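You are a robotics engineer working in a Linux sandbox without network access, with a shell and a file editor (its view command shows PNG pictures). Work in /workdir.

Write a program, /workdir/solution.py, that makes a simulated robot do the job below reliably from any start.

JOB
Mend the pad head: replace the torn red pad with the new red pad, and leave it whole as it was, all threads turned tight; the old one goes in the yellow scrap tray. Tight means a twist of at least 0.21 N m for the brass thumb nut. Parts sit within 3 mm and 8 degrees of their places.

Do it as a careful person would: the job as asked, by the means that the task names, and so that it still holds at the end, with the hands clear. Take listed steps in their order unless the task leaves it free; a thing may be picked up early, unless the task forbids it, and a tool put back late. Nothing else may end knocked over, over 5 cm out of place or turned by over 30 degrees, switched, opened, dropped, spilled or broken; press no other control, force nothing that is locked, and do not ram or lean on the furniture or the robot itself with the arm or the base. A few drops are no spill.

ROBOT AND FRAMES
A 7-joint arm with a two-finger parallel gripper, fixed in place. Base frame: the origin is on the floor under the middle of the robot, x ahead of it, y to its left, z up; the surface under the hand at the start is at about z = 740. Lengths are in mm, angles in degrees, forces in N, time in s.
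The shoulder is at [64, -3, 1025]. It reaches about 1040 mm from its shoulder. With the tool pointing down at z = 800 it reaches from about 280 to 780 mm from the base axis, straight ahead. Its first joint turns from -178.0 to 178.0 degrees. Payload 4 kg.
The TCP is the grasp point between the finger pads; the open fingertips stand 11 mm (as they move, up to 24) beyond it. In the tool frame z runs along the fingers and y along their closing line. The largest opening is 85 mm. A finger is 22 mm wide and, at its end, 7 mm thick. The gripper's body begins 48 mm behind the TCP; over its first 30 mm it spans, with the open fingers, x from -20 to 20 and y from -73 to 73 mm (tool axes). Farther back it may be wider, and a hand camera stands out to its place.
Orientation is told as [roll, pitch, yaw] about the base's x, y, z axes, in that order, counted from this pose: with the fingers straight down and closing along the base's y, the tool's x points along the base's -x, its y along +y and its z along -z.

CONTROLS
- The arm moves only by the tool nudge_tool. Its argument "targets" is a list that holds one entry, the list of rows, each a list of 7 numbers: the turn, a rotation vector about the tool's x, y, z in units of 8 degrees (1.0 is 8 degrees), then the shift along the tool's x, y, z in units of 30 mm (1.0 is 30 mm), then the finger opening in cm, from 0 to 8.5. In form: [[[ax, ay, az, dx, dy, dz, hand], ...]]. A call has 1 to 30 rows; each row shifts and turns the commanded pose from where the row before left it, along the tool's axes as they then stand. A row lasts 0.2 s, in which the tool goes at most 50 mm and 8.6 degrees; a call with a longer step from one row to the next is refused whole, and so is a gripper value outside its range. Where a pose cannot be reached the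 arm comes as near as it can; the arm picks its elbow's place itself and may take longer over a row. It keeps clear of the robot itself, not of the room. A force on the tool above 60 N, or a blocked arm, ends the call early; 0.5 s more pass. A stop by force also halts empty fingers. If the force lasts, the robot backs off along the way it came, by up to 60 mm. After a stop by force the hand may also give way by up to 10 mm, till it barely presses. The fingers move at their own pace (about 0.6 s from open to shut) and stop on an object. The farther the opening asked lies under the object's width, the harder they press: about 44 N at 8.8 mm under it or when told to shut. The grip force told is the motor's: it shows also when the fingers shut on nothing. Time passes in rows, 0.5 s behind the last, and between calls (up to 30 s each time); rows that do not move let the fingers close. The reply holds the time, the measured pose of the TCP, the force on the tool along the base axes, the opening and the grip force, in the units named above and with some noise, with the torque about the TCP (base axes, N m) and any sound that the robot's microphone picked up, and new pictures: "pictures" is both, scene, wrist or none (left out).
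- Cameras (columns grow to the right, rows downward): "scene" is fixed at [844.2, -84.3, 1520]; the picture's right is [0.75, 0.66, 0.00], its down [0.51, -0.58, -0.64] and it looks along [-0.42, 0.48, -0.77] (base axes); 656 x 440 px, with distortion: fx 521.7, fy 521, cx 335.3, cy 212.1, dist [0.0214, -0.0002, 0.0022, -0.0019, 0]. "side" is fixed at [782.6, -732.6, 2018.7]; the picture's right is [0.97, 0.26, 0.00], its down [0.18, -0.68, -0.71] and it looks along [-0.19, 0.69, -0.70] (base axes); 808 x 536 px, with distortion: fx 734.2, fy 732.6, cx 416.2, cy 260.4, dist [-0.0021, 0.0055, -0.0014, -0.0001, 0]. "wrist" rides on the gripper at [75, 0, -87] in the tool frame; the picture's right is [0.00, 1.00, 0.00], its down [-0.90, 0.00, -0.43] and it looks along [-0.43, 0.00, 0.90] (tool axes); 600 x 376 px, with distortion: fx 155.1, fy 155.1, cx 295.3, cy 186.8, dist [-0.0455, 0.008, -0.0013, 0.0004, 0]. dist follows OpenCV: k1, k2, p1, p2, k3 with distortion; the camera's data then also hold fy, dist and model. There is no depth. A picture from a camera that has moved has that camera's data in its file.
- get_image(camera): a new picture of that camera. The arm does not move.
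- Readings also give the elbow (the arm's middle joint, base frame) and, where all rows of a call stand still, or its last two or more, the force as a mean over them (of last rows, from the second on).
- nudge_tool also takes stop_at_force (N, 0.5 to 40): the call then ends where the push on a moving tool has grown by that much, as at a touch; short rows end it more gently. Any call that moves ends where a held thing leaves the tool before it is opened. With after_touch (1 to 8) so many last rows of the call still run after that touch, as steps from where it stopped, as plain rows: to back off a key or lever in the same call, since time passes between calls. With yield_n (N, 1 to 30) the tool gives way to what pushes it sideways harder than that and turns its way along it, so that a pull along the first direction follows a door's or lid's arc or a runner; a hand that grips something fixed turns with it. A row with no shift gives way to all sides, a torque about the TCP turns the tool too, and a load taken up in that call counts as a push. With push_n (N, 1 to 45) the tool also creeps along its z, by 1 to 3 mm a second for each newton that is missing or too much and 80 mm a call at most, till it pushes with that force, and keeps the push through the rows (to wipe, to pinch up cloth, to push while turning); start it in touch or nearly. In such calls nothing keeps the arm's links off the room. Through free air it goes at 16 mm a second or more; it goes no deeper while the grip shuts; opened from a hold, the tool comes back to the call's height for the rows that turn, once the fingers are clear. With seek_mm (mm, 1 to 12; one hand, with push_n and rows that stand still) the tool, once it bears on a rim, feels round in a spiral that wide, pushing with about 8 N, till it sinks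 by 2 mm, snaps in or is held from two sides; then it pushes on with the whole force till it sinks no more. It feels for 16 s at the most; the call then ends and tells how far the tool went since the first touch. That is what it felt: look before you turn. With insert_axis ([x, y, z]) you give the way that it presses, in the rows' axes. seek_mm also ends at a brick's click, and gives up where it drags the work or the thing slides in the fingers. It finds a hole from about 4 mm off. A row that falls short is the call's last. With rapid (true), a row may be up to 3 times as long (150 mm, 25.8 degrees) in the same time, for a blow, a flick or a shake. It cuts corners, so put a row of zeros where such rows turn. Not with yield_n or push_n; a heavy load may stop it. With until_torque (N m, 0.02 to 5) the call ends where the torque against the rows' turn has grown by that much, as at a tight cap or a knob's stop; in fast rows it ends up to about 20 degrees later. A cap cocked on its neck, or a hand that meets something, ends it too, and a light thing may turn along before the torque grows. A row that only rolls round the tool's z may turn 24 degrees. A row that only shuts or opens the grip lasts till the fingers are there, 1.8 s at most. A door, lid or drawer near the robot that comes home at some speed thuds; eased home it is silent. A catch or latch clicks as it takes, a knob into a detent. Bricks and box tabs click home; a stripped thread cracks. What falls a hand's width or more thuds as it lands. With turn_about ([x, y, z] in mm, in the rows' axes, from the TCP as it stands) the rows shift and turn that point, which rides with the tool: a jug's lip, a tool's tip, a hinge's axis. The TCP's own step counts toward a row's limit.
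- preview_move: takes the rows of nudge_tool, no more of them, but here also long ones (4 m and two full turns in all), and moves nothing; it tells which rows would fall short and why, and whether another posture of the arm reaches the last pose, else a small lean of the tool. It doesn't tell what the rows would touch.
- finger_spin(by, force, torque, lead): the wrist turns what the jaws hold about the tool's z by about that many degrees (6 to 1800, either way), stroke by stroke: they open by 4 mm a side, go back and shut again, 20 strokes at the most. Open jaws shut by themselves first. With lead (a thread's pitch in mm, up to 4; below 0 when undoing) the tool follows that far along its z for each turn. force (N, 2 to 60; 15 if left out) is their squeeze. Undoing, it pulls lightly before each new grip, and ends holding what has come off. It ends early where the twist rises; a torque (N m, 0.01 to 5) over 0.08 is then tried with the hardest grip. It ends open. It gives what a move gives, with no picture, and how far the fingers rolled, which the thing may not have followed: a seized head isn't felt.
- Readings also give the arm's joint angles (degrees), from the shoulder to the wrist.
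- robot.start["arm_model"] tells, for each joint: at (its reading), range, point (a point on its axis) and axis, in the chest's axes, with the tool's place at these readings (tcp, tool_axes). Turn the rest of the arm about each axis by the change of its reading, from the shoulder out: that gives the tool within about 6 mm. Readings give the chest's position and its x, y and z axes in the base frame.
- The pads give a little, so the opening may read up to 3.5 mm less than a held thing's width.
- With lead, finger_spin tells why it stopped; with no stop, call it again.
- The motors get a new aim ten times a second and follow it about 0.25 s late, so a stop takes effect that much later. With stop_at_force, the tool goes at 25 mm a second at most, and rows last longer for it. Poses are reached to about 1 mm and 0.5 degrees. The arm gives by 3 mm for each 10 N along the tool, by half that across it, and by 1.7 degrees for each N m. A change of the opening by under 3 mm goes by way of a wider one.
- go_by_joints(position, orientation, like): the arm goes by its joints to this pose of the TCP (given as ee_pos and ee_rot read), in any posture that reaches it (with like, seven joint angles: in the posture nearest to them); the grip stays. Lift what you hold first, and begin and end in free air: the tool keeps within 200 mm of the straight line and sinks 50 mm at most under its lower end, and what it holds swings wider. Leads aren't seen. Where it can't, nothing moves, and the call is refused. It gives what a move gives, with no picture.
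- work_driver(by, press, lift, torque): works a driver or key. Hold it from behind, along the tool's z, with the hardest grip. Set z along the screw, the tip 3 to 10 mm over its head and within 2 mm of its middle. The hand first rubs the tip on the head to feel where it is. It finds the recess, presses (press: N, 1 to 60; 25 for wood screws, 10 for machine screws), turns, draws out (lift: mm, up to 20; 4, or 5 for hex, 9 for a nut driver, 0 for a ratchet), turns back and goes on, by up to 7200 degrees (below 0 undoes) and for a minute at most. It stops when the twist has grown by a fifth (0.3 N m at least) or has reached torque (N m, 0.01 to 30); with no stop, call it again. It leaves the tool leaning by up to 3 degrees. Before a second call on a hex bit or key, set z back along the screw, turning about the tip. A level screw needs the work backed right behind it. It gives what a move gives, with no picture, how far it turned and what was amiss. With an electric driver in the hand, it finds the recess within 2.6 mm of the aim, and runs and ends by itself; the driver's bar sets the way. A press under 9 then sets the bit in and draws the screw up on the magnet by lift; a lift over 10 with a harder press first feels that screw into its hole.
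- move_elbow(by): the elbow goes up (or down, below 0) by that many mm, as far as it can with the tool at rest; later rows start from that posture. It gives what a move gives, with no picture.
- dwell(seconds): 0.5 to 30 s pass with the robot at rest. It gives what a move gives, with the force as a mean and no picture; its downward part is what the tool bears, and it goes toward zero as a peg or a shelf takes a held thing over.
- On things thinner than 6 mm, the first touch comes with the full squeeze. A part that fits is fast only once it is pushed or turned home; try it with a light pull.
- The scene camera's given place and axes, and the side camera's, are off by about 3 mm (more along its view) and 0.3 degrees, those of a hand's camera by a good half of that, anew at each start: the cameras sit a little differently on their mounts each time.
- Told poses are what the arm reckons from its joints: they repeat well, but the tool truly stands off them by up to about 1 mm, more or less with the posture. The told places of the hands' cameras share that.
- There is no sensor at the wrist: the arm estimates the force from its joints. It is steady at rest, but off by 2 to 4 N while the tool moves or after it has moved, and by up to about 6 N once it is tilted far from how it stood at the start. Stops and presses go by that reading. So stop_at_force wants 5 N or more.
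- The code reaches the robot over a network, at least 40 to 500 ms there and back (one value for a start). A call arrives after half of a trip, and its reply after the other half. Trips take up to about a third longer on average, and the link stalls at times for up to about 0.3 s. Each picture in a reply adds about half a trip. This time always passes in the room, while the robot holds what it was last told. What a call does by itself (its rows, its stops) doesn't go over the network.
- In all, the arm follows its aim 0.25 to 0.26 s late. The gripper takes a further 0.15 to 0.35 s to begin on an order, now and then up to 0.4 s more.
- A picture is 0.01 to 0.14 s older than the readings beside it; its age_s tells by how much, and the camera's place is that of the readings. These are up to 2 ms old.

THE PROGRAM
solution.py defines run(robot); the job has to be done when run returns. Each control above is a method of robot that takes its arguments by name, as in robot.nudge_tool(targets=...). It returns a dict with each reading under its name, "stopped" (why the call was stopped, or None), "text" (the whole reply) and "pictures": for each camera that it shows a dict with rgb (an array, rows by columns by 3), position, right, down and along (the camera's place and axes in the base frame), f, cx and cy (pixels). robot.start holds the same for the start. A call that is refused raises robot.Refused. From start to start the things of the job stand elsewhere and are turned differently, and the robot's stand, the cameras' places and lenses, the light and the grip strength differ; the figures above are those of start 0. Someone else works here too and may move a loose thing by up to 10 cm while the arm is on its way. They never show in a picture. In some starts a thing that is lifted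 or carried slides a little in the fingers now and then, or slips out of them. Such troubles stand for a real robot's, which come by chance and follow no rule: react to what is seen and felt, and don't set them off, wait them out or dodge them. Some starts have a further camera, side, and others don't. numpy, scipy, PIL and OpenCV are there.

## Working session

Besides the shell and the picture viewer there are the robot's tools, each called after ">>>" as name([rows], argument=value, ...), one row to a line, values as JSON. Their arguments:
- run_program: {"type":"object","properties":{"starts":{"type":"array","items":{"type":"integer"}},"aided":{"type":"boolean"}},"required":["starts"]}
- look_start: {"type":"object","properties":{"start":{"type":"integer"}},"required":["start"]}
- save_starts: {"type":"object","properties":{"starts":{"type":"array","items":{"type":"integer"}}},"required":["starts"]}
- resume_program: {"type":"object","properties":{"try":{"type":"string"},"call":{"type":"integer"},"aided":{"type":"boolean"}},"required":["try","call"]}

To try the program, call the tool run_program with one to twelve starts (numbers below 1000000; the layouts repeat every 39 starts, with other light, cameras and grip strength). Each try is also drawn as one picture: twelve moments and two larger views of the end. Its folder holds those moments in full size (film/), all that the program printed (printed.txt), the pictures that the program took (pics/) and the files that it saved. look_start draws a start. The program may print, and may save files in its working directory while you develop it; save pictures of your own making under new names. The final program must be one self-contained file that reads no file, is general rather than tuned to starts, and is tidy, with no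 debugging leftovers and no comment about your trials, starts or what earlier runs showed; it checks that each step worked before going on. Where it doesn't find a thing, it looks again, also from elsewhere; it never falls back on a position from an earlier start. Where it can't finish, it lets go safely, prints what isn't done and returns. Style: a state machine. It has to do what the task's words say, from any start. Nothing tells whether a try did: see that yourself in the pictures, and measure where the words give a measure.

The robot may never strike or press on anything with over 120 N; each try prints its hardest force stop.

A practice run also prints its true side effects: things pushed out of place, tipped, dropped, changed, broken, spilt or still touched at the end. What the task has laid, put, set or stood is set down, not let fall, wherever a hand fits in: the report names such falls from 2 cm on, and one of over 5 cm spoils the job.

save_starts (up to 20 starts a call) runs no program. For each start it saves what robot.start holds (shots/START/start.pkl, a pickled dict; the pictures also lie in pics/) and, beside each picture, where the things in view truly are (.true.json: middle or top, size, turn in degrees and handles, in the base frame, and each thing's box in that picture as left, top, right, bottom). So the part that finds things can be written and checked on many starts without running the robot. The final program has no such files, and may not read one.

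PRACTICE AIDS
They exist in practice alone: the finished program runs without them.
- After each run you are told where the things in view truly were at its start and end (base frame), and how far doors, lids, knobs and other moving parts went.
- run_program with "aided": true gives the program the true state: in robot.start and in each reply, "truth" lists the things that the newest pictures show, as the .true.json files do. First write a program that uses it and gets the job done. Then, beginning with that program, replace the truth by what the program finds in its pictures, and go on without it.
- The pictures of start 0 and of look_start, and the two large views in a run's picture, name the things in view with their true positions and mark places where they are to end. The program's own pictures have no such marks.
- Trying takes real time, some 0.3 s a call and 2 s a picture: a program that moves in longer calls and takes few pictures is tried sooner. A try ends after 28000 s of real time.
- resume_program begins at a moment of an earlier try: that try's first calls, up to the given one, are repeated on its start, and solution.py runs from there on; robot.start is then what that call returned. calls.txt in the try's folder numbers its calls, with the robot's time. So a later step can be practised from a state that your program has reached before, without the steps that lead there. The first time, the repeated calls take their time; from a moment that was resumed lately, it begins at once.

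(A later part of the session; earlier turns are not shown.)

```bash
cd /workdir; cat runs/009_start1/log.txt | cut -c1-330 | head -60
```

```text
== SURVEY  call 0 t 0.0 cpu 1
  #1 nudge1 {'pictures': 'wrist'} t1.0 p[522.2, 70.6, 989.9] r[0.0, 0.0, 0.0] F[0.46, 0.13, -0.5] Tz-0.04 w85.1 g0.1 j3 -51.7 j7 148.4 
      T blue printing pad [574.0, 430.0, 783.0] yaw -45.0 tilt 0 z [762.0, 805.0]
      T new red pad [375.0, 461.0, 761.0] yaw -174.0 tilt 0 z [740.0, 783.0]
      T white printing pad [642.0, 362.0, 783.0] yaw -45.0 tilt 0 z [762.0, 805.0]
      T clamp plate [608.0, 396.0, 777.0] yaw -45.0 tilt 0 z [771.0, 783.0]
      T dust cover [608.0, 396.0, 796.0] yaw -45.0 tilt 0 z [780.0, 812.0]
      T brass thumb nut [534.0, 470.0, 788.0] yaw -45.0 tilt 0 z [780.0, 796.0]
      T brass thumb nut [682.0, 322.0, 788.0] yaw -45.0 tilt 0 z [780.0, 796.0]
      T torn red pad [608.0, 396.0, 783.0] yaw -45.0 tilt 0 z [762.0, 805.0]
      T yellow scrap tray [733.0, 168.0, 744.0] yaw -11.0 tilt None z None
      T scrap tray [733.0, 168.0, 760.0] yaw -11.0 tilt 0 z [740.0, 780.0]
      T pad head [608.0, 396.0, 771.0] yaw -45.0 tilt 0 z [749.0, 793.0]
  #2 get_image {'camera': 'scene'}
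  #3 get_image {'camera': 'side'}
    quality HEAD 0.40 [605.47 395.31 740.   -42.56   0.     0.  ]
  #4 nudge12  t9.4 p[633.3, 233.5, 969.5] r[0.0, 0.1, -42.6] F[0.0, 0.9, -3.2] Tz-0.06 w85.1 g0.0 j3 -34.7 j7 102.5 
      T leaflet [863.0, 578.0, 873.0] yaw -34.0 tilt 0 z [740.0, 1005.0]
  #5 nudge1 {'pictures': 'wrist'} t10.6 p[633.3, 233.5, 969.8] r[0.0, 0.1, -42.5] F[0.17, 1.69, -3.63] Tz-0.09 w85.1 g0.0 j3 -34.7 j7 102.5 
  #6 nudge15  t14.9 p[375.3, 470.1, 969.8] r[0.1, 0.1, -42.5] F[0.54, -1.05, -1.37] Tz0.04 w85.1 g0.1 j3 -35.1 j7 66.1 
  #7 nudge1 {'pictures': 'wrist'} t16.1 p[375.3, 470.1, 969.8] r[0.1, 0.1, -42.5] F[-0.22, -1.67, -0.87] Tz0.04 w85.1 g0.0 j3 -35.1 j7 66.1 
    quality TRAY 0.98 [731.78 167.45 740.   167.98   0.     0.  ]
    quality LEAFLET 0.91 [808.57 502.86 740.   -36.28   0.     0.  ]
    fit LEAFLET n5 sup 0.61 step [ 4.87 -0.21  0.    0.    0.    1.83] -> [812.37 499.81 740.   -34.45   0.     0.  ]
    quality LEAFLET 0.87 [812.37 499.81 740.   -34.45   0.     0.  ]
    quality PAD 0.42 [ 373.39  462.23  740.   -179.39    0.      0.  ]
== MEASURE  call 7 t 16.1 cpu 9
  #8 nudge18  t24.6 p[677.5, 309.7, 968.8] r[0.3, 0.0, -42.6] F[-0.6, -1.4, -3.3] Tz0.06 w85.1 g0.0 j3 -28.9 j7 109.6 out of reach, approached as far as the arm can: row 12 (row 12: joint 4 at its end (1 is at the shoulder); short by 16.0 mm and 0.0 degrees)
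!! MEASURE: the arm stopped short: out of reach
== RECOVER  call 8 t 24.6 cpu 9
  #9 nudge3  t25.9 p[676.2, 309.0, 976.9] r[0.4, -0.1, -42.5] F[-1.5, 0.0, -3.2] Tz-0.1 w85.1 g0.2 j3 -28.6 j7 110.4 out of reach, approached as far as the arm can: row 1 (row 1: joint 4 at its end (1 is at the shoulder); short by 18.0 mm and 0.0 degrees)
!! RECOVER: the arm stopped short: out of reach
== RECOVER  call 9 t 25.9 cpu 9
  #10 nudge3  t27.1 p[674.8, 307.8, 984.6] r[0.6, -0.5, -42.6] F[-1.2, 0.1, -2.9] Tz-0.01 w85.1 g0.1 j3 -28.5 j7 110.0 out of reach, approached as far as the arm can: row 1 (row 1: joint 4 at its end (1 is at the shoulder); short by 14.0 mm and 0.0 degrees)
!! RECOVER: the arm stopped short: out of reach
== RECOVER  call 10 t 27.1 cpu 9
  #11 nudge3  t28.3 p[673.9, 308.5, 991.4] r[0.9, -0.6, -42.5] F[-2.4, 0.3, -2.8] Tz0.03 w85.1 g0.0 j3 -28.3 j7 110.3 out of reach, approached as far as the arm can: row 1 (row 1: joint 4 at its end (1 is at the shoulder); short by 11.0 mm and 0.0 degrees)
!! RECOVER: the arm stopped short: out of reach
== RECOVER  call 11 t 28.3 cpu 9
  #12 nudge2  t29.6 p[672.2, 307.1, 998.4] r[1.1, -0.6, -42.6] F[-0.7, 0.1, -4.4] Tz-0.1 w85.1 g0.2 j3 -28.2 j7 110.5 out of reach, approached as far as the arm can: row 1 (row 1: joint 4 at its end (1 is at the shoulder); short by 22.0 mm and 0.0 degrees)
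!! RECOVER: the arm stopped short: out of reach
== RECOVER  call 12 t 29.6 cpu 9
  #13 nudge2  t30.9 p[671.5, 306.2, 1003.9] r[1.4, -0.3, -42.6] F[-1.0, 0.2, -1.0] Tz-0.03 w85.1 g0.0 j3 -28.4 j7 110.4 out of reach, approached as far as the arm can: row 1 (row 1: joint 4 at its end (1 is at the shoulder); short by 15.0 mm and 0.0 degrees)
!! RECOVER: the arm stopped short: out of reach
== RECOVER  call 13 t 30.9 cpu 9
  #14 nudge2  t32.1 p[670.5, 306.9, 1011.0] r[1.7, -0.8, -42.6] F[-1.3, -1.5, -2.7] Tz-0.01 w85.1 g0.1 j3 -28.3 j7 110.1 out of reach, approached as far as the arm can: row 1 (row 1: joint 4 at its end (1 is at the shoulder); short by 10.0 mm and 0.0 degrees)
!! RECOVER: the arm stopped short: out of reach
== RECOVER  call 14 t 32.1 cpu 9
  #15 nudge2  t34.9 p[668.7, 305.4, 1019.5] r[2.0, -0.8, -42.6] F[0.0, -1.4, -2.1] Tz-0.01 w85.1 g0.0 j3 -28.1 j7 110.5 
  #16 nudge30  t41.0 p[130.0, 55.9, 1020.4] r[-0.2, -1.0, 40.7] F[0.6, 0.2, -2.4] Tz0.06 w85.1 g0.0 j3 7.0 j7 168.1 out of reach, approached as far as the arm can: row 21 (row 21: the arm would meet the robot's body; short by 30.0 mm and 4.0 degrees)
!! RECOVER: the arm stopped short: out of reach
== RECOVER  call 16 t 41.0 cpu 9
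  #17 nudge2  t42.4 p[129.9, 55.8, 1020.4] r[-0.1, -0.9, 40.6] F[0.69, 0.22, -3.18] Tz0.04 w85.1 g0.0 j3 7.0 j7 168.1 
  #18 nudge18  t43.6 p[129.9, 55.8, 1020.4] r[-0.1, -0.9, 40.6] F[1.4, 0.0, -3.4] Tz0.01 w85.1 g0.0 j3 7.0 j7 168.1 out of reach, approached as far as the arm can: row 1 (row 1: the arm would meet the robot's body; short by 30.0 mm and 4.0 degrees)
!! RECOVER: the arm stopped short: out of reach
== RECOVER  call 18 t 43.6 cpu 9
  #19 nudge2  t45.0 p[129.9, 55.8, 1020.4] r[-0.1, -0.9, 40.6] F[1.3, -0.29, -3.41] Tz0.04 w85.1 g0.0 j3 7.0 j7 168.1 
  #20 nudge30  t46.1 p[129.9, 55.8, 1020.4] r[-0.1, -0.9, 40.6] F[1.1, -0.6, -3.4] Tz0.04 w85.1 g0.1 j3 7.0 j7 168.1 out of reach, approached as far as the arm can: row 1 (row 1: the arm would meet the robot's body; short by 15.0 mm and 7.0 degrees)
!! RECOVER: the arm stopped short: out of reach
== RECOVER  call 20 t 46.1 cpu 9
```

```bash
cd /workdir; grep -v '^      T' runs/009_start0/log.txt | cut -c1-230 | sed -n 1,135p
```

```text
== SURVEY  call 0 t 0.0 cpu 1
  #1 nudge1 {'pictures': 'wrist'} t1.4 p[323.9, 343.6, 1078.0] r[0.0, 0.0, 0.0] F[0.03, -0.36, 0.05] Tz-0.01 w85.3 g0.1 j3 0.0 j7 127.7 
  #2 get_image {'camera': 'scene'}
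  #3 get_image {'camera': 'side'}
    quality HEAD 0.48 [466.94 465.35 740.   -45.05   0.     0.  ]
  #4 nudge14  t9.0 p[487.9, 302.0, 970.0] r[0.0, 0.0, -44.8] F[-1.2, -1.6, -0.1] Tz0.02 w85.3 g0.0 j3 11.5 j7 105.3 
  #5 nudge1 {'pictures': 'wrist'} t10.0 p[487.9, 302.1, 970.2] r[0.0, 0.0, -44.8] F[-2.08, -1.45, 0.3] Tz-0.03 w85.3 g0.1 j3 11.7 j7 105.3 
  #6 nudge15  t13.9 p[240.7, 550.0, 970.5] r[0.0, 0.0, -45.0] F[-1.0, -0.59, 0.63] Tz-0.08 w85.3 g0.1 j3 9.3 j7 67.3 
  #7 nudge1 {'pictures': 'wrist'} t14.8 p[240.8, 550.0, 970.7] r[0.0, 0.0, -45.0] F[-1.68, -0.03, 0.54] Tz-0.08 w85.3 g0.1 j3 9.3 j7 67.3 
    quality TRAY 0.96 [622.88 210.23 740.   157.8    0.     0.  ]
    quality LEAFLET 0.96 [551.18 664.21 740.   -32.42   0.     0.  ]
    fit LEAFLET n5 sup 0.56 step [-3.89 -1.79  0.    0.    0.   -2.46] -> [546.93 664.79 740.   -34.87   0.     0.  ]
    quality LEAFLET 0.89 [546.93 664.79 740.   -34.87   0.     0.  ]
    quality PAD 0.33 [311.54 650.79 740.   -25.51   0.     0.  ]
== MEASURE  call 7 t 14.8 cpu 8
  #8 nudge18  t23.5 p[558.9, 373.2, 852.1] r[0.0, 0.0, -45.0] F[0.8, -0.3, 0.7] Tz0.04 w85.3 g0.1 j3 8.6 j7 102.7 
  #9 nudge1 {'pictures': 'wrist'} t24.4 p[558.9, 373.3, 852.4] r[0.0, 0.0, -45.0] F[0.62, -0.24, 0.93] Tz0.01 w85.3 g0.1 j3 8.6 j7 102.7 
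  #10 nudge11  t27.5 p[406.7, 524.8, 852.1] r[0.0, 0.0, -45.0] F[-0.8, -0.78, -0.69] Tz0.05 w85.3 g0.0 j3 8.8 j7 82.9 
  #11 nudge1 {'pictures': 'wrist'} t28.4 p[406.8, 524.7, 852.1] r[0.0, 0.0, -45.0] F[-0.52, -1.15, -0.85] Tz0.06 w85.3 g0.0 j3 8.8 j7 82.9 
    fit HEAD n2 sup 0.95 step [-3.27  0.24  2.38  0.    0.    0.05] -> [464.8  467.83 742.38 -45.     0.     0.  ]
  #12 nudge6  t31.2 p[390.6, 541.7, 852.3] r[0.0, 0.0, -44.9] F[-1.77, -0.22, -0.2] Tz-0.05 w10.4 g0.1 j3 10.4 j7 81.6 
  #13 nudge2  t32.3 p[390.9, 541.5, 834.6] r[0.0, 0.0, -45.0] F[-0.3, 1.0, 0.5] Tz0.04 w10.4 g0.0 j3 10.1 j7 81.6 
  #14 nudge19 {'stop_at_force': 6} t36.4 p[390.7, 541.5, 820.2] r[0.0, 0.0, -45.0] F[0.3, -1.5, 1.0] Tz0.01 w10.4 g0.5 j3 9.7 j7 81.6 stopped in row 17: the force on the tool changed by as much as was asked; the commanded pose now
  #15 nudge1  t37.3 p[390.8, 541.6, 820.2] r[0.0, 0.0, -45.0] F[0.6, -1.55, 0.84] Tz0.02 w10.4 g0.1 j3 9.7 j7 81.6 
  #16 nudge3  t38.7 p[390.6, 541.8, 852.0] r[0.1, 0.0, -44.9] F[-0.6, -0.2, 0.1] Tz-0.15 w10.4 g0.1 j3 9.6 j7 81.2 
  #17 nudge8  t42.2 p[464.5, 467.1, 838.2] r[0.0, 0.0, -44.9] F[0.2, -0.6, 0.1] Tz0.06 w85.3 g0.0 j3 8.1 j7 90.4 
  #18 nudge1 {'pictures': 'wrist'} t43.1 p[464.5, 467.1, 838.3] r[0.0, 0.0, -44.9] F[0.54, -0.31, -0.02] Tz0.04 w85.3 g0.2 j3 8.2 j7 90.4 
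  #19 nudge7  t45.5 p[411.7, 414.5, 838.5] r[0.0, 0.0, -45.0] F[-0.33, -1.04, -0.33] Tz0.05 w85.3 g0.0 j3 9.0 j7 91.3 
  #20 nudge1 {'pictures': 'wrist'} t46.4 p[411.8, 414.6, 838.4] r[0.0, 0.0, -44.9] F[-0.13, -0.36, -0.09] Tz0.05 w85.3 g0.1 j3 9.0 j7 91.3 
  #21 nudge30  t53.3 p[411.8, 414.3, 837.8] r[-0.1, 0.0, 135.1] F[0.71, -1.27, 1.43] Tz-0.01 w85.3 g0.0 j3 53.3 j7 -61.7 
  #22 nudge1  t54.3 p[412.0, 414.3, 837.9] r[-0.1, 0.0, 135.2] F[0.97, -0.64, 1.86] Tz-0.02 w85.3 g0.0 j3 53.3 j7 -61.7 
  #23 nudge1 {'pictures': 'wrist'} t55.2 p[412.0, 414.3, 837.9] r[-0.1, 0.0, 135.2] F[0.87, -0.81, 1.87] Tz-0.03 w85.3 g0.1 j3 53.3 j7 -61.7 
  #24 nudge8  t57.7 p[524.9, 407.6, 838.2] r[-0.1, 0.0, 135.2] F[0.12, -0.52, 1.34] Tz-0.02 w85.3 g0.0 j3 51.8 j7 -60.4 
  #25 nudge1 {'pictures': 'wrist'} t58.6 p[525.0, 407.6, 838.3] r[-0.1, 0.0, 135.2] F[-0.24, -0.04, 0.99] Tz-0.02 w85.3 g0.1 j3 51.7 j7 -60.4 
  #26 nudge8  t61.1 p[464.4, 467.5, 838.0] r[-0.1, 0.0, 135.2] F[0.55, -0.64, 0.74] Tz0.04 w85.3 g0.0 j3 51.2 j7 -68.5 
  #27 nudge1 {'pictures': 'wrist'} t62.1 p[464.5, 467.5, 838.0] r[-0.1, 0.0, 135.2] F[0.27, -0.9, 0.76] Tz0.03 w85.3 g0.0 j3 51.2 j7 -68.5 
  #28 nudge9  t64.8 p[372.4, 559.2, 838.3] r[-0.1, 0.0, 135.2] F[-0.59, -0.97, 0.18] Tz0.07 w85.3 g0.0 j3 51.5 j7 -82.6 
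  #29 nudge1 {'pictures': 'wrist'} t65.7 p[372.5, 559.2, 838.4] r[-0.1, 0.0, 135.2] F[-0.09, -1.51, 0.06] Tz0.08 w85.3 g0.1 j3 51.5 j7 -82.6 
    fit HEAD n8 sup 0.93 step [ 1.55 -0.03  0.    0.    0.    0.03] -> [465.87 466.71 740.4  -44.97   0.     0.  ] cam [ 0.17 -0.06  2.1  -0.17 -0.07  0.09]
== PLAN  call 29 t 65.7 cpu 9
== NEXT dust cover call 29 t 65.7 cpu 11
== PICK dust cover call 29 t 65.7 cpu 11
    grasp Grip(width=56, tips=12, squeeze=5.5, squares=True) [ 0.   0.  31.8  0.   0.   0. ] open 74
  #30 nudge30  t74.4 p[466.1, 465.7, 846.0] r[0.2, 0.0, -45.0] F[-0.23, 0.15, -0.63] Tz0.06 w74.5 g0.0 j3 14.4 j7 93.7 
  #31 nudge1  t75.4 p[466.0, 465.8, 845.9] r[0.2, 0.0, -45.0] F[-0.6, 0.11, -1.07] Tz0.06 w74.5 g0.0 j3 14.4 j7 93.6 
  #32 nudge2  t76.5 p[465.8, 467.1, 840.2] r[-0.3, 0.0, -45.0] F[0.4, -0.3, -1.7] Tz0.07 w74.5 g0.2 j3 14.3 j7 93.5 
  #33 nudge6 {'stop_at_force': 8.0} t78.4 p[465.8, 466.5, 813.7] r[0.1, -0.1, -45.0] F[-0.7, -1.4, -0.4] Tz0.07 w74.5 g0.0 j3 15.1 j7 94.5 
  #34 nudge1  t79.3 p[465.6, 466.4, 814.5] r[0.1, -0.1, -45.0] F[-0.97, -1.82, -0.62] Tz0.03 w74.5 g0.0 j3 15.1 j7 94.5 
  #35 nudge2  t80.5 p[465.7, 466.4, 812.4] r[0.1, -0.1, -45.0] F[-1.0, -1.4, 0.1] Tz0.02 w74.5 g0.0 j3 15.1 j7 94.5 
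  #36 nudge2  t82.0 p[466.3, 467.2, 812.6] r[0.1, -0.1, -45.0] F[0.02, -1.58, 0.03] Tz-0.01 w56.0 g22.2 j3 15.1 j7 94.5 
== LIFT dust cover call 36 t 82.0 cpu 11
  #37 nudge6 {'stop_at_force': 16} t84.0 p[466.2, 467.0, 829.5] r[0.2, -0.1, -45.0] F[0.1, -0.7, -1.7] Tz-0.15 w56.0 g21.7 j3 15.0 j7 94.2 
== PARK dust cover call 37 t 84.0 cpu 11
  #38 nudge1 {'pictures': 'wrist'} t84.9 p[466.0, 466.8, 829.0] r[0.1, -0.1, -45.0] F[0.42, -1.0, -1.32] Tz-0.1 w56.0 g21.4 j3 15.0 j7 94.2 
    fit COVER n1 sup 0.90 step [-0.69  0.07  0.65 -0.1   0.09  0.05] -> [465.14 466.84 797.45 -44.92   0.09  -0.1 ]
    SLID dust cover [-0.69  0.07  0.65 -0.1   0.09  0.05]
  #39 nudge19  t89.9 p[212.4, 537.2, 819.4] r[0.1, -0.1, -45.0] F[-0.9, -1.0, 0.4] Tz0.2 w56.0 g22.1 j3 15.6 j7 71.1 
  #40 nudge1 {'pictures': 'wrist'} t90.8 p[212.2, 537.6, 820.0] r[0.1, -0.1, -45.0] F[-0.55, -1.32, 0.13] Tz0.17 w56.0 g21.6 j3 15.6 j7 71.1 
    fit COVER n1 sup 0.92 step [ 0.24  0.24 -0.16 -0.33 -0.17 -0.01] -> [211.68 537.64 788.29 -44.93  -0.08  -0.44]
  #41 nudge1 {'pictures': 'wrist'} t91.9 p[212.2, 537.5, 819.8] r[0.1, -0.1, -45.0] F[-0.32, -1.5, 0.27] Tz0.2 w56.0 g21.4 j3 15.6 j7 71.1 
  #42 get_image {'camera': 'scene'}
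  #43 get_image {'camera': 'side'}
    quality TRAY 0.97 [622.88 210.23 740.4  157.8    0.     0.  ]
    quality PAD 0.34 [311.54 650.79 740.4  -25.51   0.     0.  ]
  #44 nudge2  t94.1 p[212.1, 537.0, 794.0] r[0.1, -0.1, -45.0] F[-0.1, -1.3, -0.5] Tz0.01 w56.0 g21.8 j3 14.7 j7 71.3 
  #45 nudge4 {'stop_at_force': 8.0} t95.7 p[212.6, 537.4, 776.8] r[0.1, -0.1, -45.0] F[-0.6, -2.6, 0.7] Tz0.06 w56.0 g21.5 j3 14.1 j7 71.5 
  #46 nudge14 {'stop_at_force': 6} t97.9 p[212.7, 538.0, 772.3] r[0.1, -0.1, -45.0] F[-0.1, -0.1, 0.4] Tz0.05 w56.0 g21.2 j3 13.8 j7 71.4 stopped in row 7: the force on the tool changed by as much as was asked; the commanded pose 
  #47 nudge2  t99.2 p[212.1, 537.4, 772.6] r[0.1, -0.1, -45.0] F[0.31, -0.25, 1.23] Tz-0.01 w70.5 g0.1 j3 13.8 j7 71.4 
  #48 nudge5  t100.9 p[212.5, 537.5, 812.8] r[0.1, -0.1, -45.0] F[1.1, 0.1, -0.8] Tz-0.06 w70.5 g0.0 j3 14.1 j7 70.4 
== NEXT thumb nut call 48 t 100.9 cpu 12
== PICK thumb nut call 48 t 100.9 cpu 12
== UNSCREW thumb nut call 48 t 100.9 cpu 12
  #49 nudge30  t107.8 p[364.5, 540.3, 835.4] r[-0.2, 0.1, 120.4] F[0.7, -1.2, 0.0] Tz0.06 w45.2 g0.1 j3 56.6 j7 -92.8 
  #50 nudge8  t110.2 p[391.9, 540.6, 835.5] r[0.0, 0.0, 86.0] F[-0.91, -0.41, 1.08] Tz0.03 w45.2 g0.0 j3 61.8 j7 -125.0 
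  #51 nudge6 {'stop_at_force': 8.0} t112.1 p[391.5, 540.8, 809.1] r[0.0, 0.0, 86.0] F[-1.1, -0.4, 0.9] Tz0.06 w45.2 g0.1 j3 60.6 j7 -124.3 
  #52 nudge2  t113.2 p[391.8, 540.9, 807.0] r[0.0, 0.0, 86.0] F[-0.6, -0.7, 0.9] Tz0.07 w45.2 g0.1 j3 60.5 j7 -124.3 
  #53 nudge2  t114.9 p[392.0, 540.9, 807.2] r[0.0, 0.0, 86.0] F[-0.49, -0.65, 0.52] Tz0.11 w29.3 g34.9 j3 60.5 j7 -124.3 
  #54 nudge14  t120.3 p[391.6, 541.1, 808.5] r[0.0, -0.2, 11.8] F[0.1, -1.4, -0.8] Tz0.02 w29.3 g34.0 j3 -54.7 j7 107.2 
  #55 nudge2  t121.5 p[391.7, 541.1, 808.5] r[0.0, -0.2, 11.7] F[0.6, -0.2, -7.5] Tz0.05 w29.3 g34.2 j3 -54.6 j7 107.1 
  #56 nudge2  t122.6 p[391.7, 541.1, 808.5] r[0.1, -0.2, 11.7] F[-0.5, -2.2, -2.4] Tz0.04 w29.3 g33.7 j3 -54.6 j7 107.2 
  #57 nudge14  t128.2 p[391.3, 541.2, 808.7] r[-0.1, -0.2, 85.6] F[-1.7, -0.3, 1.3] Tz-0.04 w39.1 g0.0 j3 59.9 j7 -124.7 
  #58 nudge14  t134.1 p[392.3, 541.0, 809.7] r[0.0, 0.1, 11.7] F[0.9, 1.9, -1.5] Tz-0.07 w29.9 g43.4 j3 -59.7 j7 105.8 
  #59 nudge2  t135.2 p[392.3, 541.0, 809.7] r[0.0, 0.1, 11.7] F[0.2, 0.3, -4.9] Tz-0.01 w29.9 g43.1 j3 -59.6 j7 105.8 
  #60 nudge2  t136.3 p[392.3, 541.0, 809.7] r[0.0, 0.1, 11.7] F[-0.4, -1.1, -1.1] Tz0.01 w29.9 g42.9 j3 -59.6 j7 105.8 
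  #61 nudge14  t142.1 p[391.5, 540.8, 809.4] r[-0.2, 0.0, 85.8] F[0.7, -1.1, 1.3] Tz-0.03 w38.9 g0.1 j3 53.1 j7 -127.2 
  #62 nudge14  t148.0 p[391.5, 540.9, 810.3] r[0.1, 0.2, 11.7] F[-0.2, 0.9, -0.9] Tz0.03 w29.3 g34.3 j3 -58.4 j7 106.3 
  #63 nudge2  t149.2 p[391.5, 540.9, 810.3] r[0.0, 0.2, 11.7] F[0.7, 1.7, -5.6] Tz0.01 w29.3 g34.4 j3 -58.3 j7 106.2 
  #64 nudge2  t150.3 p[391.5, 540.9, 810.3] r[0.0, 0.2, 11.7] F[0.6, 0.4, -1.6] Tz0.01 w29.3 g34.1 j3 -58.2 j7 106.2 
  #65 nudge14  t156.2 p[391.2, 541.3, 811.0] r[-0.2, -0.1, 85.7] F[-1.0, -2.4, 0.4] Tz-0.02 w39.1 g0.1 j3 58.0 j7 -125.7 
  #66 nudge14  t162.0 p[392.0, 540.7, 812.3] r[0.0, -0.2, 11.7] F[-2.5, -0.6, -0.8] Tz-0.03 w29.9 g43.3 j3 -51.7 j7 108.5 
  #67 nudge2  t163.1 p[392.0, 540.7, 812.3] r[0.0, -0.2, 11.7] F[-2.0, 0.2, -5.7] Tz0.0 w29.9 g43.3 j3 -51.6 j7 108.5 
  #68 nudge2  t164.2 p[392.0, 540.7, 812.3] r[0.0, -0.2, 11.7] F[-2.7, -1.2, -2.2] Tz0.01 w29.9 g43.4 j3 -51.6 j7 108.5 
  #69 nudge14  t170.3 p[391.9, 541.5, 812.1] r[-0.1, -0.1, 85.6] F[-0.9, 0.6, -0.6] Tz-0.02 w38.9 g0.1 j3 56.3 j7 -126.4 
  #70 nudge14  t176.1 p[392.3, 541.0, 813.2] r[0.1, 0.1, 11.8] F[0.6, -0.9, -0.3] Tz0.05 w29.3 g33.4 j3 -58.2 j7 106.5 
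  #71 nudge2  t177.3 p[392.3, 541.0, 813.2] r[0.2, 0.1, 11.7] F[0.1, -0.3, -5.4] Tz0.06 w29.3 g33.4 j3 -58.1 j7 106.5 
  #72 nudge2  t178.4 p[392.3, 541.0, 813.2] r[0.2, 0.1, 11.7] F[-0.5, -1.6, -2.3] Tz0.05 w29.3 g33.3 j3 -58.1 j7 106.5 
  #73 nudge14  t184.3 p[391.2, 541.7, 813.6] r[0.0, -0.1, 85.7] F[0.4, -1.1, 1.3] Tz0.01 w39.1 g0.0 j3 56.0 j7 -126.3 
  #74 nudge14  t190.6 p[391.9, 541.1, 814.3] r[0.1, -0.2, 11.8] F[-1.3, -0.5, 0.3] Tz0.0 w29.9 g43.1 j3 -57.1 j7 106.6 
  #75 nudge2  t191.7 p[391.9, 541.1, 814.3] r[0.0, -0.2, 11.8] F[0.0, 1.1, -6.5] Tz0.02 w29.9 g43.5 j3 -57.0 j7 106.6 
  #76 nudge2  t192.8 p[391.9, 541.1, 814.3] r[0.0, -0.2, 11.8] F[-1.2, -0.9, -1.2] Tz0.02 w29.9 g43.3 j3 -56.9 j7 106.6 
  #77 nudge14  t198.6 p[391.3, 541.2, 814.6] r[-0.1, -0.2, 85.8] F[-0.1, -1.4, 1.2] Tz0.08 w38.9 g0.1 j3 59.7 j7 -124.9 
  #78 nudge14  t204.4 p[391.9, 541.0, 815.7] r[0.1, -0.2, 11.8] F[-1.9, -0.4, -0.8] Tz-0.02 w29.3 g34.4 j3 -57.1 j7 106.6 
  #79 nudge2  t205.6 p[391.9, 541.0, 815.8] r[0.0, -0.2, 11.7] F[-1.2, 0.8, -6.9] Tz0.0 w29.3 g33.8 j3 -57.0 j7 106.5 
  #80 nudge2  t206.7 p[391.9, 541.0, 815.7] r[0.0, -0.2, 11.7] F[-1.9, -0.8, -1.6] Tz0.0 w29.3 g33.7 j3 -56.9 j7 106.5 
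  #81 nudge14  t212.7 p[391.8, 540.5, 815.9] r[0.0, -0.1, 85.8] F[-0.4, -0.4, 0.6] Tz-0.09 w39.1 g0.1 j3 59.7 j7 -124.8 
  #82 nudge14  t218.6 p[391.5, 540.8, 817.0] r[0.0, -0.1, 11.7] F[-0.4, 0.3, -0.8] Tz-0.04 w29.9 g43.2 j3 -56.9 j7 106.8 
  #83 nudge2  t219.7 p[391.4, 540.9, 819.7] r[0.0, -0.1, 11.6] F[-0.4, -0.8, -1.1] Tz-0.13 w29.9 g43.5 j3 -56.9 j7 106.8 
== LIFT thumb nut call 83 t 219.7 cpu 12
  #84 nudge7 {'stop_at_force': 16} t221.8 p[391.7, 541.2, 838.5] r[0.0, -0.1, 11.6] F[0.2, 0.2, -0.1] Tz-0.08 w29.9 g42.9 j3 -57.2 j7 107.6 
== PARK thumb nut call 84 t 221.8 cpu 12
  #85 nudge1 {'pictures': 'wrist'} t222.8 p[391.6, 541.3, 838.5] r[0.0, -0.1, 11.6] F[0.03, -0.1, -0.4] Tz-0.08 w29.9 g43.6 j3 -57.2 j7 107.6 
    fit NUT n1 sup 0.85 step [-1.5  -0.29 -0.66  0.45  0.55  0.39] -> [390.24 540.72 810.94  11.99   0.45   0.45]
    SLID thumb nut [-1.5  -0.29 -0.66  0.45  0.55  0.39]
  #86 nudge14  t226.6 p[509.1, 549.9, 817.8] r[-0.5, -0.6, -45.0] F[1.1, 1.5, 0.3] Tz0.03 w29.6 g42.1 j3 -45.8 j7 74.9 
  #87 nudge1 {'pictures': 'wrist'} t227.6 p[509.0, 550.0, 817.9] r[-0.5, -0.6, -45.0] F[0.75, 1.61, 0.76] Tz0.02 w29.6 g42.0 j3 -45.8 j7 74.9 
    fit NUT n1 sup 1.00 step [ 0.04 -0.05  0.15 -0.19 -1.21  0.02] -> [507.76 550.41 790.47 -44.6   -1.26  -0.24]
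  #88 nudge1 {'pictures': 'wrist'} t228.7 p[509.0, 550.0, 817.9] r[-0.5, -0.6, -45.0] F[0.56, 1.41, 0.55] Tz0.02 w29.6 g42.5 j3 -45.8 j7 74.9 
  #89 get_image {'camera': 'scene'}
  #90 get_image {'camera': 'side'}
    quality TRAY 0.97 [622.88 210.23 740.4  157.8    0.     0.  ]
    quality PAD 0.32 [311.54 650.79 740.4  -25.51   0.     0.  ]
    quality COVER 0.58 [211.84 538.04 740.4  -44.92   0.     0.  ]
  #91 nudge2  t231.0 p[509.7, 550.6, 791.3] r[-0.5, -0.6, -45.0] F[-0.9, -0.5, -0.8] Tz-0.04 w29.6 g42.0 j3 -45.3 j7 74.2 
  #92 nudge4 {'stop_at_force': 8.0} t232.6 p[509.4, 549.8, 774.5] r[-0.5, -0.6, -45.0] F[0.4, -0.6, -0.2] Tz0.02 w29.6 g42.7 j3 -44.9 j7 73.5 
  #93 nudge14 {'stop_at_force': 6} t234.9 p[509.6, 550.0, 769.5] r[-0.5, -0.6, -45.0] F[0.5, -1.4, 1.0] Tz-0.01 w29.6 g42.0 j3 -48.0 j7 73.0 stopped in row 8: the force on the tool changed by as much as was asked; the commanded po
  #94 nudge2  t236.4 p[509.6, 550.1, 769.5] r[-0.5, -0.6, -45.0] F[0.52, -0.76, 0.63] Tz-0.02 w43.5 g0.1 j3 -48.0 j7 73.0 
  #95 nudge3  t237.7 p[509.3, 550.3, 794.1] r[-0.5, -0.6, -45.0] F[0.3, -0.4, 0.6] Tz-0.09 w43.5 g0.1 j3 -47.9 j7 73.7 
== NEXT thumb nut call 95 t 237.7 cpu 13
== PICK thumb nut call 95 t 237.7 cpu 13
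== UNSCREW thumb nut call 95 t 237.7 cpu 13
  #96 nudge30  t244.8 p[534.5, 420.1, 843.2] r[-0.2, -0.1, 127.8] F[0.4, -1.1, -0.4] Tz0.05 w44.7 g0.1 j3 -22.1 j7 -104.3 
  #97 nudge9  t247.3 p[540.1, 391.5, 835.0] r[-0.1, 0.0, 86.4] F[-0.3, -0.6, 1.8] Tz-0.08 w44.7 g0.0 j3 -13.4 j7 -139.8 
  #98 nudge6 {'stop_at_force': 8.0} t249.2 p[540.0, 392.2, 809.2] r[-0.1, 0.0, 86.4] F[0.6, -1.4, 2.0] Tz0.0 w44.7 g0.1 j3 -12.8 j7 -139.9 
  #99 nudge2  t250.3 p[540.4, 392.2, 808.0] r[-0.1, -0.1, 86.4] F[1.0, -0.9, 2.2] Tz0.02 w44.7 g0.1 j3 -12.8 j7 -139.9 
  #100 nudge2  t251.5 p[540.0, 392.3, 806.9] r[-0.1, -0.1, 86.4] F[1.1, -1.3, 2.4] Tz0.0 w44.7 g0.2 j3 -12.7 j7 -139.9 
```

```bash
cd /workdir; grep -v '^  #' runs/009_start0/log.txt | grep -v 'quality' | cut -c1-170 | sed -n 12,175p
```

```text
      T scrap tray [620.0, 212.0, 760.0] yaw -23.0 tilt 0 z [740.0, 780.0]
      T leaflet [601.0, 743.0, 873.0] yaw -35.0 tilt 0 z [740.0, 1005.0]
    fit LEAFLET n5 sup 0.56 step [-3.89 -1.79  0.    0.    0.   -2.46] -> [546.93 664.79 740.   -34.87   0.     0.  ]
== MEASURE  call 7 t 14.8 cpu 8
    fit HEAD n2 sup 0.95 step [-3.27  0.24  2.38  0.    0.    0.05] -> [464.8  467.83 742.38 -45.     0.     0.  ]
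    fit HEAD n8 sup 0.93 step [ 1.55 -0.03  0.    0.    0.    0.03] -> [465.87 466.71 740.4  -44.97   0.     0.  ] cam [ 0.17 -0.06  2.1  -0.17 -0.07  0.09]
== PLAN  call 29 t 65.7 cpu 9
== NEXT dust cover call 29 t 65.7 cpu 11
== PICK dust cover call 29 t 65.7 cpu 11
    grasp Grip(width=56, tips=12, squeeze=5.5, squares=True) [ 0.   0.  31.8  0.   0.   0. ] open 74
== LIFT dust cover call 36 t 82.0 cpu 11
      T dust cover [466.0, 467.0, 813.0] yaw -45.0 tilt 0 z [797.0, 829.0]
== PARK dust cover call 37 t 84.0 cpu 11
      T dust cover [466.0, 467.0, 812.0] yaw -45.0 tilt 0 z [796.0, 828.0]
    fit COVER n1 sup 0.90 step [-0.69  0.07  0.65 -0.1   0.09  0.05] -> [465.14 466.84 797.45 -44.92   0.09  -0.1 ]
    SLID dust cover [-0.69  0.07  0.65 -0.1   0.09  0.05]
      T dust cover [212.0, 537.0, 803.0] yaw -45.0 tilt 0 z [787.0, 819.0]
      T dust cover [212.0, 538.0, 804.0] yaw -45.0 tilt 0 z [788.0, 820.0]
    fit COVER n1 sup 0.92 step [ 0.24  0.24 -0.16 -0.33 -0.17 -0.01] -> [211.68 537.64 788.29 -44.93  -0.08  -0.44]
      T dust cover [212.0, 538.0, 803.0] yaw -45.0 tilt 0 z [787.0, 819.0]
      T dust cover [212.0, 537.0, 778.0] yaw -45.0 tilt 0 z [762.0, 794.0]
      T dust cover [213.0, 537.0, 760.0] yaw -45.0 tilt 0 z [744.0, 776.0]
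      T dust cover [213.0, 538.0, 756.0] yaw -45.0 tilt 0 z [740.0, 772.0]
== NEXT thumb nut call 48 t 100.9 cpu 12
== PICK thumb nut call 48 t 100.9 cpu 12
== UNSCREW thumb nut call 48 t 100.9 cpu 12
      T blue printing pad [432.0, 501.0, 783.0] yaw -45.0 tilt 0 z [762.0, 805.0]
      T clamp plate [466.0, 467.0, 777.0] yaw -45.0 tilt 0 z [771.0, 783.0]
      T torn red pad [466.0, 467.0, 783.0] yaw -45.0 tilt 0 z [762.0, 805.0]
      T pad head [466.0, 467.0, 771.0] yaw -45.0 tilt 0 z [749.0, 793.0]
      T brass thumb nut [392.0, 541.0, 789.0] yaw -122.0 tilt 0 z [781.0, 797.0]
      T brass thumb nut [392.0, 541.0, 790.0] yaw 164.0 tilt 0 z [782.0, 798.0]
      T brass thumb nut [392.0, 541.0, 791.0] yaw 88.0 tilt 0 z [783.0, 799.0]
      T brass thumb nut [392.0, 541.0, 792.0] yaw 14.0 tilt 0 z [784.0, 800.0]
      T brass thumb nut [392.0, 541.0, 793.0] yaw -62.0 tilt 0 z [785.0, 801.0]
      T brass thumb nut [392.0, 541.0, 794.0] yaw -136.0 tilt 0 z [786.0, 802.0]
      T brass thumb nut [392.0, 541.0, 795.0] yaw 148.0 tilt 0 z [787.0, 803.0]
      T brass thumb nut [392.0, 541.0, 796.0] yaw 74.0 tilt 0 z [788.0, 804.0]
      T brass thumb nut [391.0, 541.0, 798.0] yaw 74.0 tilt 0 z [790.0, 806.0]
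== LIFT thumb nut call 83 t 219.7 cpu 12
      T brass thumb nut [392.0, 541.0, 817.0] yaw 74.0 tilt 0 z [809.0, 825.0]
== PARK thumb nut call 84 t 221.8 cpu 12
    fit NUT n1 sup 0.85 step [-1.5  -0.29 -0.66  0.45  0.55  0.39] -> [390.24 540.72 810.94  11.99   0.45   0.45]
    SLID thumb nut [-1.5  -0.29 -0.66  0.45  0.55  0.39]
      T brass thumb nut [509.0, 550.0, 797.0] yaw 22.0 tilt 1 z [788.0, 805.0]
    fit NUT n1 sup 1.00 step [ 0.04 -0.05  0.15 -0.19 -1.21  0.02] -> [507.76 550.41 790.47 -44.6   -1.26  -0.24]
      T brass thumb nut [510.0, 550.0, 770.0] yaw 22.0 tilt 1 z [762.0, 778.0]
      T brass thumb nut [509.0, 550.0, 753.0] yaw 22.0 tilt 1 z [745.0, 761.0]
      T brass thumb nut [510.0, 550.0, 748.0] yaw 22.0 tilt 1 z [740.0, 756.0]
      T brass thumb nut [510.0, 550.0, 748.0] yaw 22.0 tilt 0 z [740.0, 756.0]
== NEXT thumb nut call 95 t 237.7 cpu 13
== PICK thumb nut call 95 t 237.7 cpu 13
== UNSCREW thumb nut call 95 t 237.7 cpu 13
      T brass thumb nut [541.0, 393.0, 789.0] yaw -121.0 tilt 0 z [781.0, 797.0]
      T brass thumb nut [540.0, 393.0, 790.0] yaw 165.0 tilt 0 z [782.0, 798.0]
      T brass thumb nut [540.0, 393.0, 791.0] yaw 89.0 tilt 0 z [783.0, 799.0]
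      T brass thumb nut [540.0, 393.0, 792.0] yaw 15.0 tilt 0 z [784.0, 800.0]
      T brass thumb nut [540.0, 393.0, 793.0] yaw -61.0 tilt 0 z [785.0, 801.0]
      T brass thumb nut [540.0, 393.0, 794.0] yaw -135.0 tilt 0 z [786.0, 802.0]
      T brass thumb nut [540.0, 393.0, 795.0] yaw 148.0 tilt 0 z [787.0, 803.0]
      T brass thumb nut [540.0, 392.0, 796.0] yaw 74.0 tilt 0 z [787.0, 804.0]
      T brass thumb nut [540.0, 392.0, 799.0] yaw 74.0 tilt 0 z [791.0, 807.0]
== LIFT thumb nut call 131 t 356.2 cpu 13
      T brass thumb nut [540.0, 392.0, 817.0] yaw 74.0 tilt 0 z [809.0, 825.0]
== PARK thumb nut call 132 t 358.4 cpu 13
      T brass thumb nut [541.0, 392.0, 817.0] yaw 74.0 tilt 0 z [809.0, 825.0]
    fit NUT n1 sup 0.96 step [ 0.1  -0.08 -0.94 -0.66 -0.48  0.27] -> [540.07 392.11 809.96  12.57  -0.58  -0.76]
      T brass thumb nut [629.0, 347.0, 796.0] yaw 17.0 tilt 0 z [788.0, 804.0]
    fit NUT n1 sup 1.00 step [-0.55 -0.35  0.01 -0.4  -1.06 -0.13] -> [627.6  346.84 789.51 -44.83  -0.96  -0.5 ]
    SLID thumb nut [-0.55 -0.35  0.01 -0.4  -1.06 -0.13]
      T brass thumb nut [630.0, 346.0, 770.0] yaw 17.0 tilt 1 z [761.0, 778.0]
      T brass thumb nut [629.0, 346.0, 753.0] yaw 17.0 tilt 1 z [744.0, 761.0]
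      T brass thumb nut [629.0, 346.0, 748.0] yaw 17.0 tilt 1 z [740.0, 757.0]
      T brass thumb nut [629.0, 346.0, 748.0] yaw 17.0 tilt 0 z [740.0, 756.0]
== NEXT clamp plate call 143 t 376.4 cpu 16
== PICK clamp plate call 143 t 376.4 cpu 16
    grasp Grip(width=56, tips=1.5, squeeze=8, squares=True) [ 0.   0.  21.3  0.   0.   0. ] open 74
      T clamp plate [466.0, 466.0, 777.0] yaw -45.0 tilt 1 z [771.0, 783.0]
== LIFT clamp plate call 149 t 386.4 cpu 16
!! LIFT: the clamp plate slipped out of the fingers
== RECOVER clamp plate call 150 t 389.6 cpu 16
== LOCATE clamp plate call 152 t 393.2 cpu 16
    fit PLATE n3 sup 0.80 step [ -0.68   0.08 -30.35   5.18  -0.39   0.41] -> [465.72 467.15 772.25 -44.58  -0.3    5.08]
    fit PLATE n3 sup 0.14 step [ 4.21 -1.6   3.08 -6.96  3.05  1.06] -> [492.25 439.04 743.48 -46.97   3.11  -6.94]
    fit PLATE n3 sup 0.34 step [  1.4    0.08   4.14 -13.18   7.56  -1.13] -> [484.33 448.28 768.54 135.45  -1.05  -1.14]
== PICK clamp plate call 158 t 403.6 cpu 20
    grasp Grip(width=56, tips=1.5, squeeze=8, squares=True) [ 0.   0.  21.3  0.   0.   0. ] open 74
    fit PLATE n1 sup 0.64 step [-0.64 -0.01  0.   -0.    0.   -0.01] -> [465.26 467.59 772.25 -44.59  -0.3    5.08]
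      T clamp plate [466.0, 467.0, 777.0] yaw -45.0 tilt 1 z [771.0, 783.0]
== LIFT clamp plate call 165 t 417.8 cpu 21
      T clamp plate [465.0, 467.0, 813.0] yaw -45.0 tilt 1 z [807.0, 820.0]
== PARK clamp plate call 166 t 421.1 cpu 21
      T clamp plate [465.0, 467.0, 814.0] yaw -45.0 tilt 1 z [807.0, 820.0]
    fit PLATE n1 sup 0.87 step [-0.01 -1.02 -0.59 -4.08  0.05 -0.14] -> [464.41 466.83 808.07 -44.73  -0.24   1.1 ]
    SLID clamp plate [-0.01 -1.02 -0.59 -4.08  0.05 -0.14]
      T clamp plate [389.0, 389.0, 794.0] yaw -45.0 tilt 1 z [788.0, 801.0]
    fit PLATE n1 sup 1.00 step [ 0.13 -0.04  0.44 -0.74  0.1   0.02] -> [387.8  388.84 789.2  -44.81   0.26  -0.65]
      T clamp plate [389.0, 389.0, 768.0] yaw -45.0 tilt 1 z [761.0, 775.0]
      T clamp plate [388.0, 388.0, 752.0] yaw -45.0 tilt 1 z [745.0, 759.0]
      T clamp plate [389.0, 388.0, 746.0] yaw -45.0 tilt 0 z [740.0, 752.0]
== NEXT torn pad call 177 t 436.3 cpu 21
== FIND_TORN torn pad call 177 t 436.3 cpu 21
== PICK torn pad call 179 t 440.1 cpu 21
    grasp Grip(width=33.5, tips=12.5, squeeze=5, squares=False) [ 0.    0.   35.58  0.    0.    0.  ] open 51.5
      T torn red pad [466.0, 467.0, 784.0] yaw -45.0 tilt 0 z [762.0, 805.0]
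== LIFT torn pad call 185 t 450.4 cpu 22
      T torn red pad [466.0, 466.0, 800.0] yaw -45.0 tilt 0 z [779.0, 822.0]
== SCRAP torn pad call 186 t 452.3 cpu 22
      T torn red pad [466.0, 466.0, 800.0] yaw -45.0 tilt 0 z [778.0, 822.0]
      T torn red pad [466.0, 466.0, 800.0] yaw -45.0 tilt 0 z [778.0, 821.0]
      T torn red pad [601.0, 133.0, 841.0] yaw -45.0 tilt 0 z [819.0, 862.0]
      T torn red pad [700.0, 133.0, 840.0] yaw -45.0 tilt 0 z [819.0, 862.0]
    fit PAD n1 sup 0.75 step [-1.   -0.77  1.02  0.09 -0.79 -1.14] -> [698.47 133.41 820.02 -46.21  -0.79   0.2 ]
    SLID torn pad [-1.   -0.77  1.02  0.09 -0.79 -1.14]
      T torn red pad [625.0, 209.0, 811.0] yaw -45.0 tilt 1 z [789.0, 833.0]
      T torn red pad [625.0, 208.0, 787.0] yaw -45.0 tilt 1 z [765.0, 809.0]
      T torn red pad [625.0, 209.0, 770.0] yaw -45.0 tilt 1 z [748.0, 792.0]
      T torn red pad [625.0, 209.0, 766.0] yaw -45.0 tilt 1 z [744.0, 787.0]
      T torn red pad [625.0, 209.0, 765.0] yaw -45.0 tilt 0 z [744.0, 787.0]
== NEXT new pad call 204 t 483.4 cpu 23
== LOCATE new pad call 204 t 483.4 cpu 23
    fit PAD n3 sup 0.58 step [ 0.05 -0.54 -0.25 -0.75 -1.78  8.01] -> [311.35 650.28 740.15 -17.49  -1.72  -0.88]
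    fit PAD n3 sup 1.00 step [-0.59  0.19  0.    0.    0.   26.64] -> [310.85 650.64 740.4    9.14   0.     0.  ]
    fit PAD n3 sup 1.00 step [-0.05  0.34 -0.2   1.01  0.31 -4.64] -> [ 310.98  650.43  740.2  -170.82    0.35    1.  ]
    fit PAD n3 sup 1.00 step [ 0.1  -0.23  0.    0.    0.    0.08] -> [ 310.85  650.63  740.4  -170.74    0.      0.  ]
    fit PAD n3 sup 1.00 step [  0.04   0.34  -0.2    1.05   0.16 -19.63] -> [ 310.98  650.43  740.2  -170.8     0.34    1.  ]
    fit PAD n3 sup 1.00 step [ 0.09 -0.23  0.    0.    0.    0.07] -> [ 310.85  650.63  740.4  -170.74    0.      0.  ]
    fit PAD n3 sup 0.57 step [-0.06  0.6  -0.24  1.71  0.22 -5.55] -> [ 311.31  650.35  740.16 -141.73    0.31    1.69]
    fit PAD n3 sup 0.61 step [  0.12  -0.56   0.     0.     0.   -15.78] -> [ 310.86  650.72  740.4  -157.51    0.      0.  ]
    fit PAD n3 sup 0.57 step [ 0.09  0.61 -0.31  1.76 -0.34  1.36] -> [ 311.33  650.35  740.09 -119.83   -0.36    1.76]
    fit PAD n3 sup 0.55 step [-0.09 -0.59  0.    0.    0.    2.53] -> [ 310.85  650.72  740.4  -117.29    0.      0.  ]
    fit PAD n3 sup 1.00 step [ 0.29  0.23 -0.18  0.6  -1.01 25.3 ] -> [310.99 650.4  740.22 -80.88  -1.1    0.36]
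    fit PAD n3 sup 1.00 step [-0.25 -0.1   0.    0.    0.    0.13] -> [310.85 650.63 740.4  -80.74   0.     0.  ]
    fit PAD n3 sup 1.00 step [ 0.31  0.14 -0.2   0.44 -0.97 10.34] -> [310.98 650.43 740.2  -80.84  -1.     0.35]
    fit PAD n3 sup 1.00 step [-0.22 -0.09  0.    0.    0.    0.1 ] -> [310.85 650.63 740.4  -80.74   0.     0.  ]
    fit PAD n3 sup 1.00 step [  3.79  -0.26   1.45  -3.01 -12.46  15.13] -> [ 310.99  650.43  740.2  -170.84    0.4     1.01]
    fit PAD n3 sup 1.00 step [ 0.11 -0.23  0.    0.    0.    0.11] -> [ 310.85  650.63  740.4  -170.74    0.      0.  ]
    fit PAD n3 sup 1.00 step [  3.59  -1.21   1.45  -4.54 -11.93   0.22] -> [ 311.    650.41  740.21 -170.83    0.4     1.07]
    fit PAD n3 sup 1.00 step [ 0.11 -0.24  0.    0.    0.    0.09] -> [ 310.85  650.63  740.4  -170.74    0.      0.  ]
    fit PAD n3 sup 1.00 step [  3.15  -2.1    1.46  -6.06 -11.26 -14.71] -> [ 311.    650.41  740.21 -170.81    0.41    1.09]
    fit PAD n3 sup 1.00 step [ 0.11 -0.25  0.    0.    0.    0.08] -> [ 310.85  650.63  740.4  -170.74    0.      0.  ]
    fit PAD n3 sup 0.65 step [  1.93  -2.42   1.18  -7.3   -8.11 -21.84] -> [ 311.75  650.43  740.1  -162.85    2.14    1.69]
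    fit PAD n3 sup 1.00 step [ 0.8  -0.46  0.    0.    0.   -7.84] -> [ 310.85  650.63  740.4  -170.73    0.      0.  ]
    fit PAD n3 sup 0.56 step [  1.51  -3.03   1.25 -10.65  -4.73   0.91] -> [ 311.43  650.32  740.11 -125.13   -0.08    2.07]
    fit PAD n3 sup 0.57 step [ 0.02 -0.7   0.    0.    0.   -1.2 ] -> [ 310.85  650.71  740.4  -126.33    0.      0.  ]
    fit PAD n3 sup 1.00 step [  0.76  -3.68   1.44 -12.73   1.17  29.69] -> [311.02 650.39 740.2  -81.25  -1.19   0.5 ]
    fit PAD n3 sup 1.00 step [-0.27 -0.14  0.    0.    0.    0.51] -> [310.85 650.63 740.4  -80.74   0.     0.  ]
== PICK new pad call 210 t 496.4 cpu 27
    grasp Grip(width=42, tips=3.7, squeeze=7, squares=True) [ 0.  0. 26.  0.  0.  0.] open 60
    fit PAD n1 sup 0.99 step [-0.22 -0.39  0.    0.    0.    0.42] -> [310.7  650.21 740.4    9.68   0.     0.  ]
      T new red pad [312.0, 650.0, 762.0] yaw -170.0 tilt 0 z [740.0, 783.0]
    fit PAD n1 sup 0.99 step [-0.07 -0.46  0.    0.    0.    0.52] -> [310.7  649.74 740.4   10.21   0.     0.  ]
== LIFT new pad call 218 t 513.9 cpu 27
      T new red pad [312.0, 650.0, 778.0] yaw -170.0 tilt 0 z [756.0, 799.0]
== FIT new pad call 219 t 516.0 cpu 27
      T new red pad [465.0, 466.0, 791.0] yaw 168.0 tilt 23 z [761.0, 821.0]
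!! FIT: the new pad slipped out of the fingers
== RECOVER new pad call 220 t 520.4 cpu 28
== LOCATE new pad call 222 t 524.1 cpu 28
    fit PAD n3 sup 0.11 step [ -3.84   0.46 -10.1   -3.61  20.74   0.83] -> [464.56 468.35 813.7  -44.97  20.85  -3.51]
    fit PAD n3 sup 0.70 step [ 2.3   1.73 29.51 15.48 -0.84 18.43] -> [ 469.78  463.08  769.91 -105.26   -3.27   15.1 ]
    fit PAD n3 sup 0.88 step [ 3.21  3.01 31.05 22.21 -5.4   4.86] -> [ 471.45  461.96  771.45 -104.65   -6.19   22.04]
    fit PAD n3 sup 0.88 step [ 3.84  2.07 31.02 21.3  -8.16 -9.94] -> [ 471.45  462.    771.42 -104.62   -6.1    21.99]
    fit PAD n3 sup 0.88 step [  4.29   0.94  30.99  19.98 -11.14 -24.55] -> [ 471.39  461.95  771.39 -104.47   -6.37   21.83]
```

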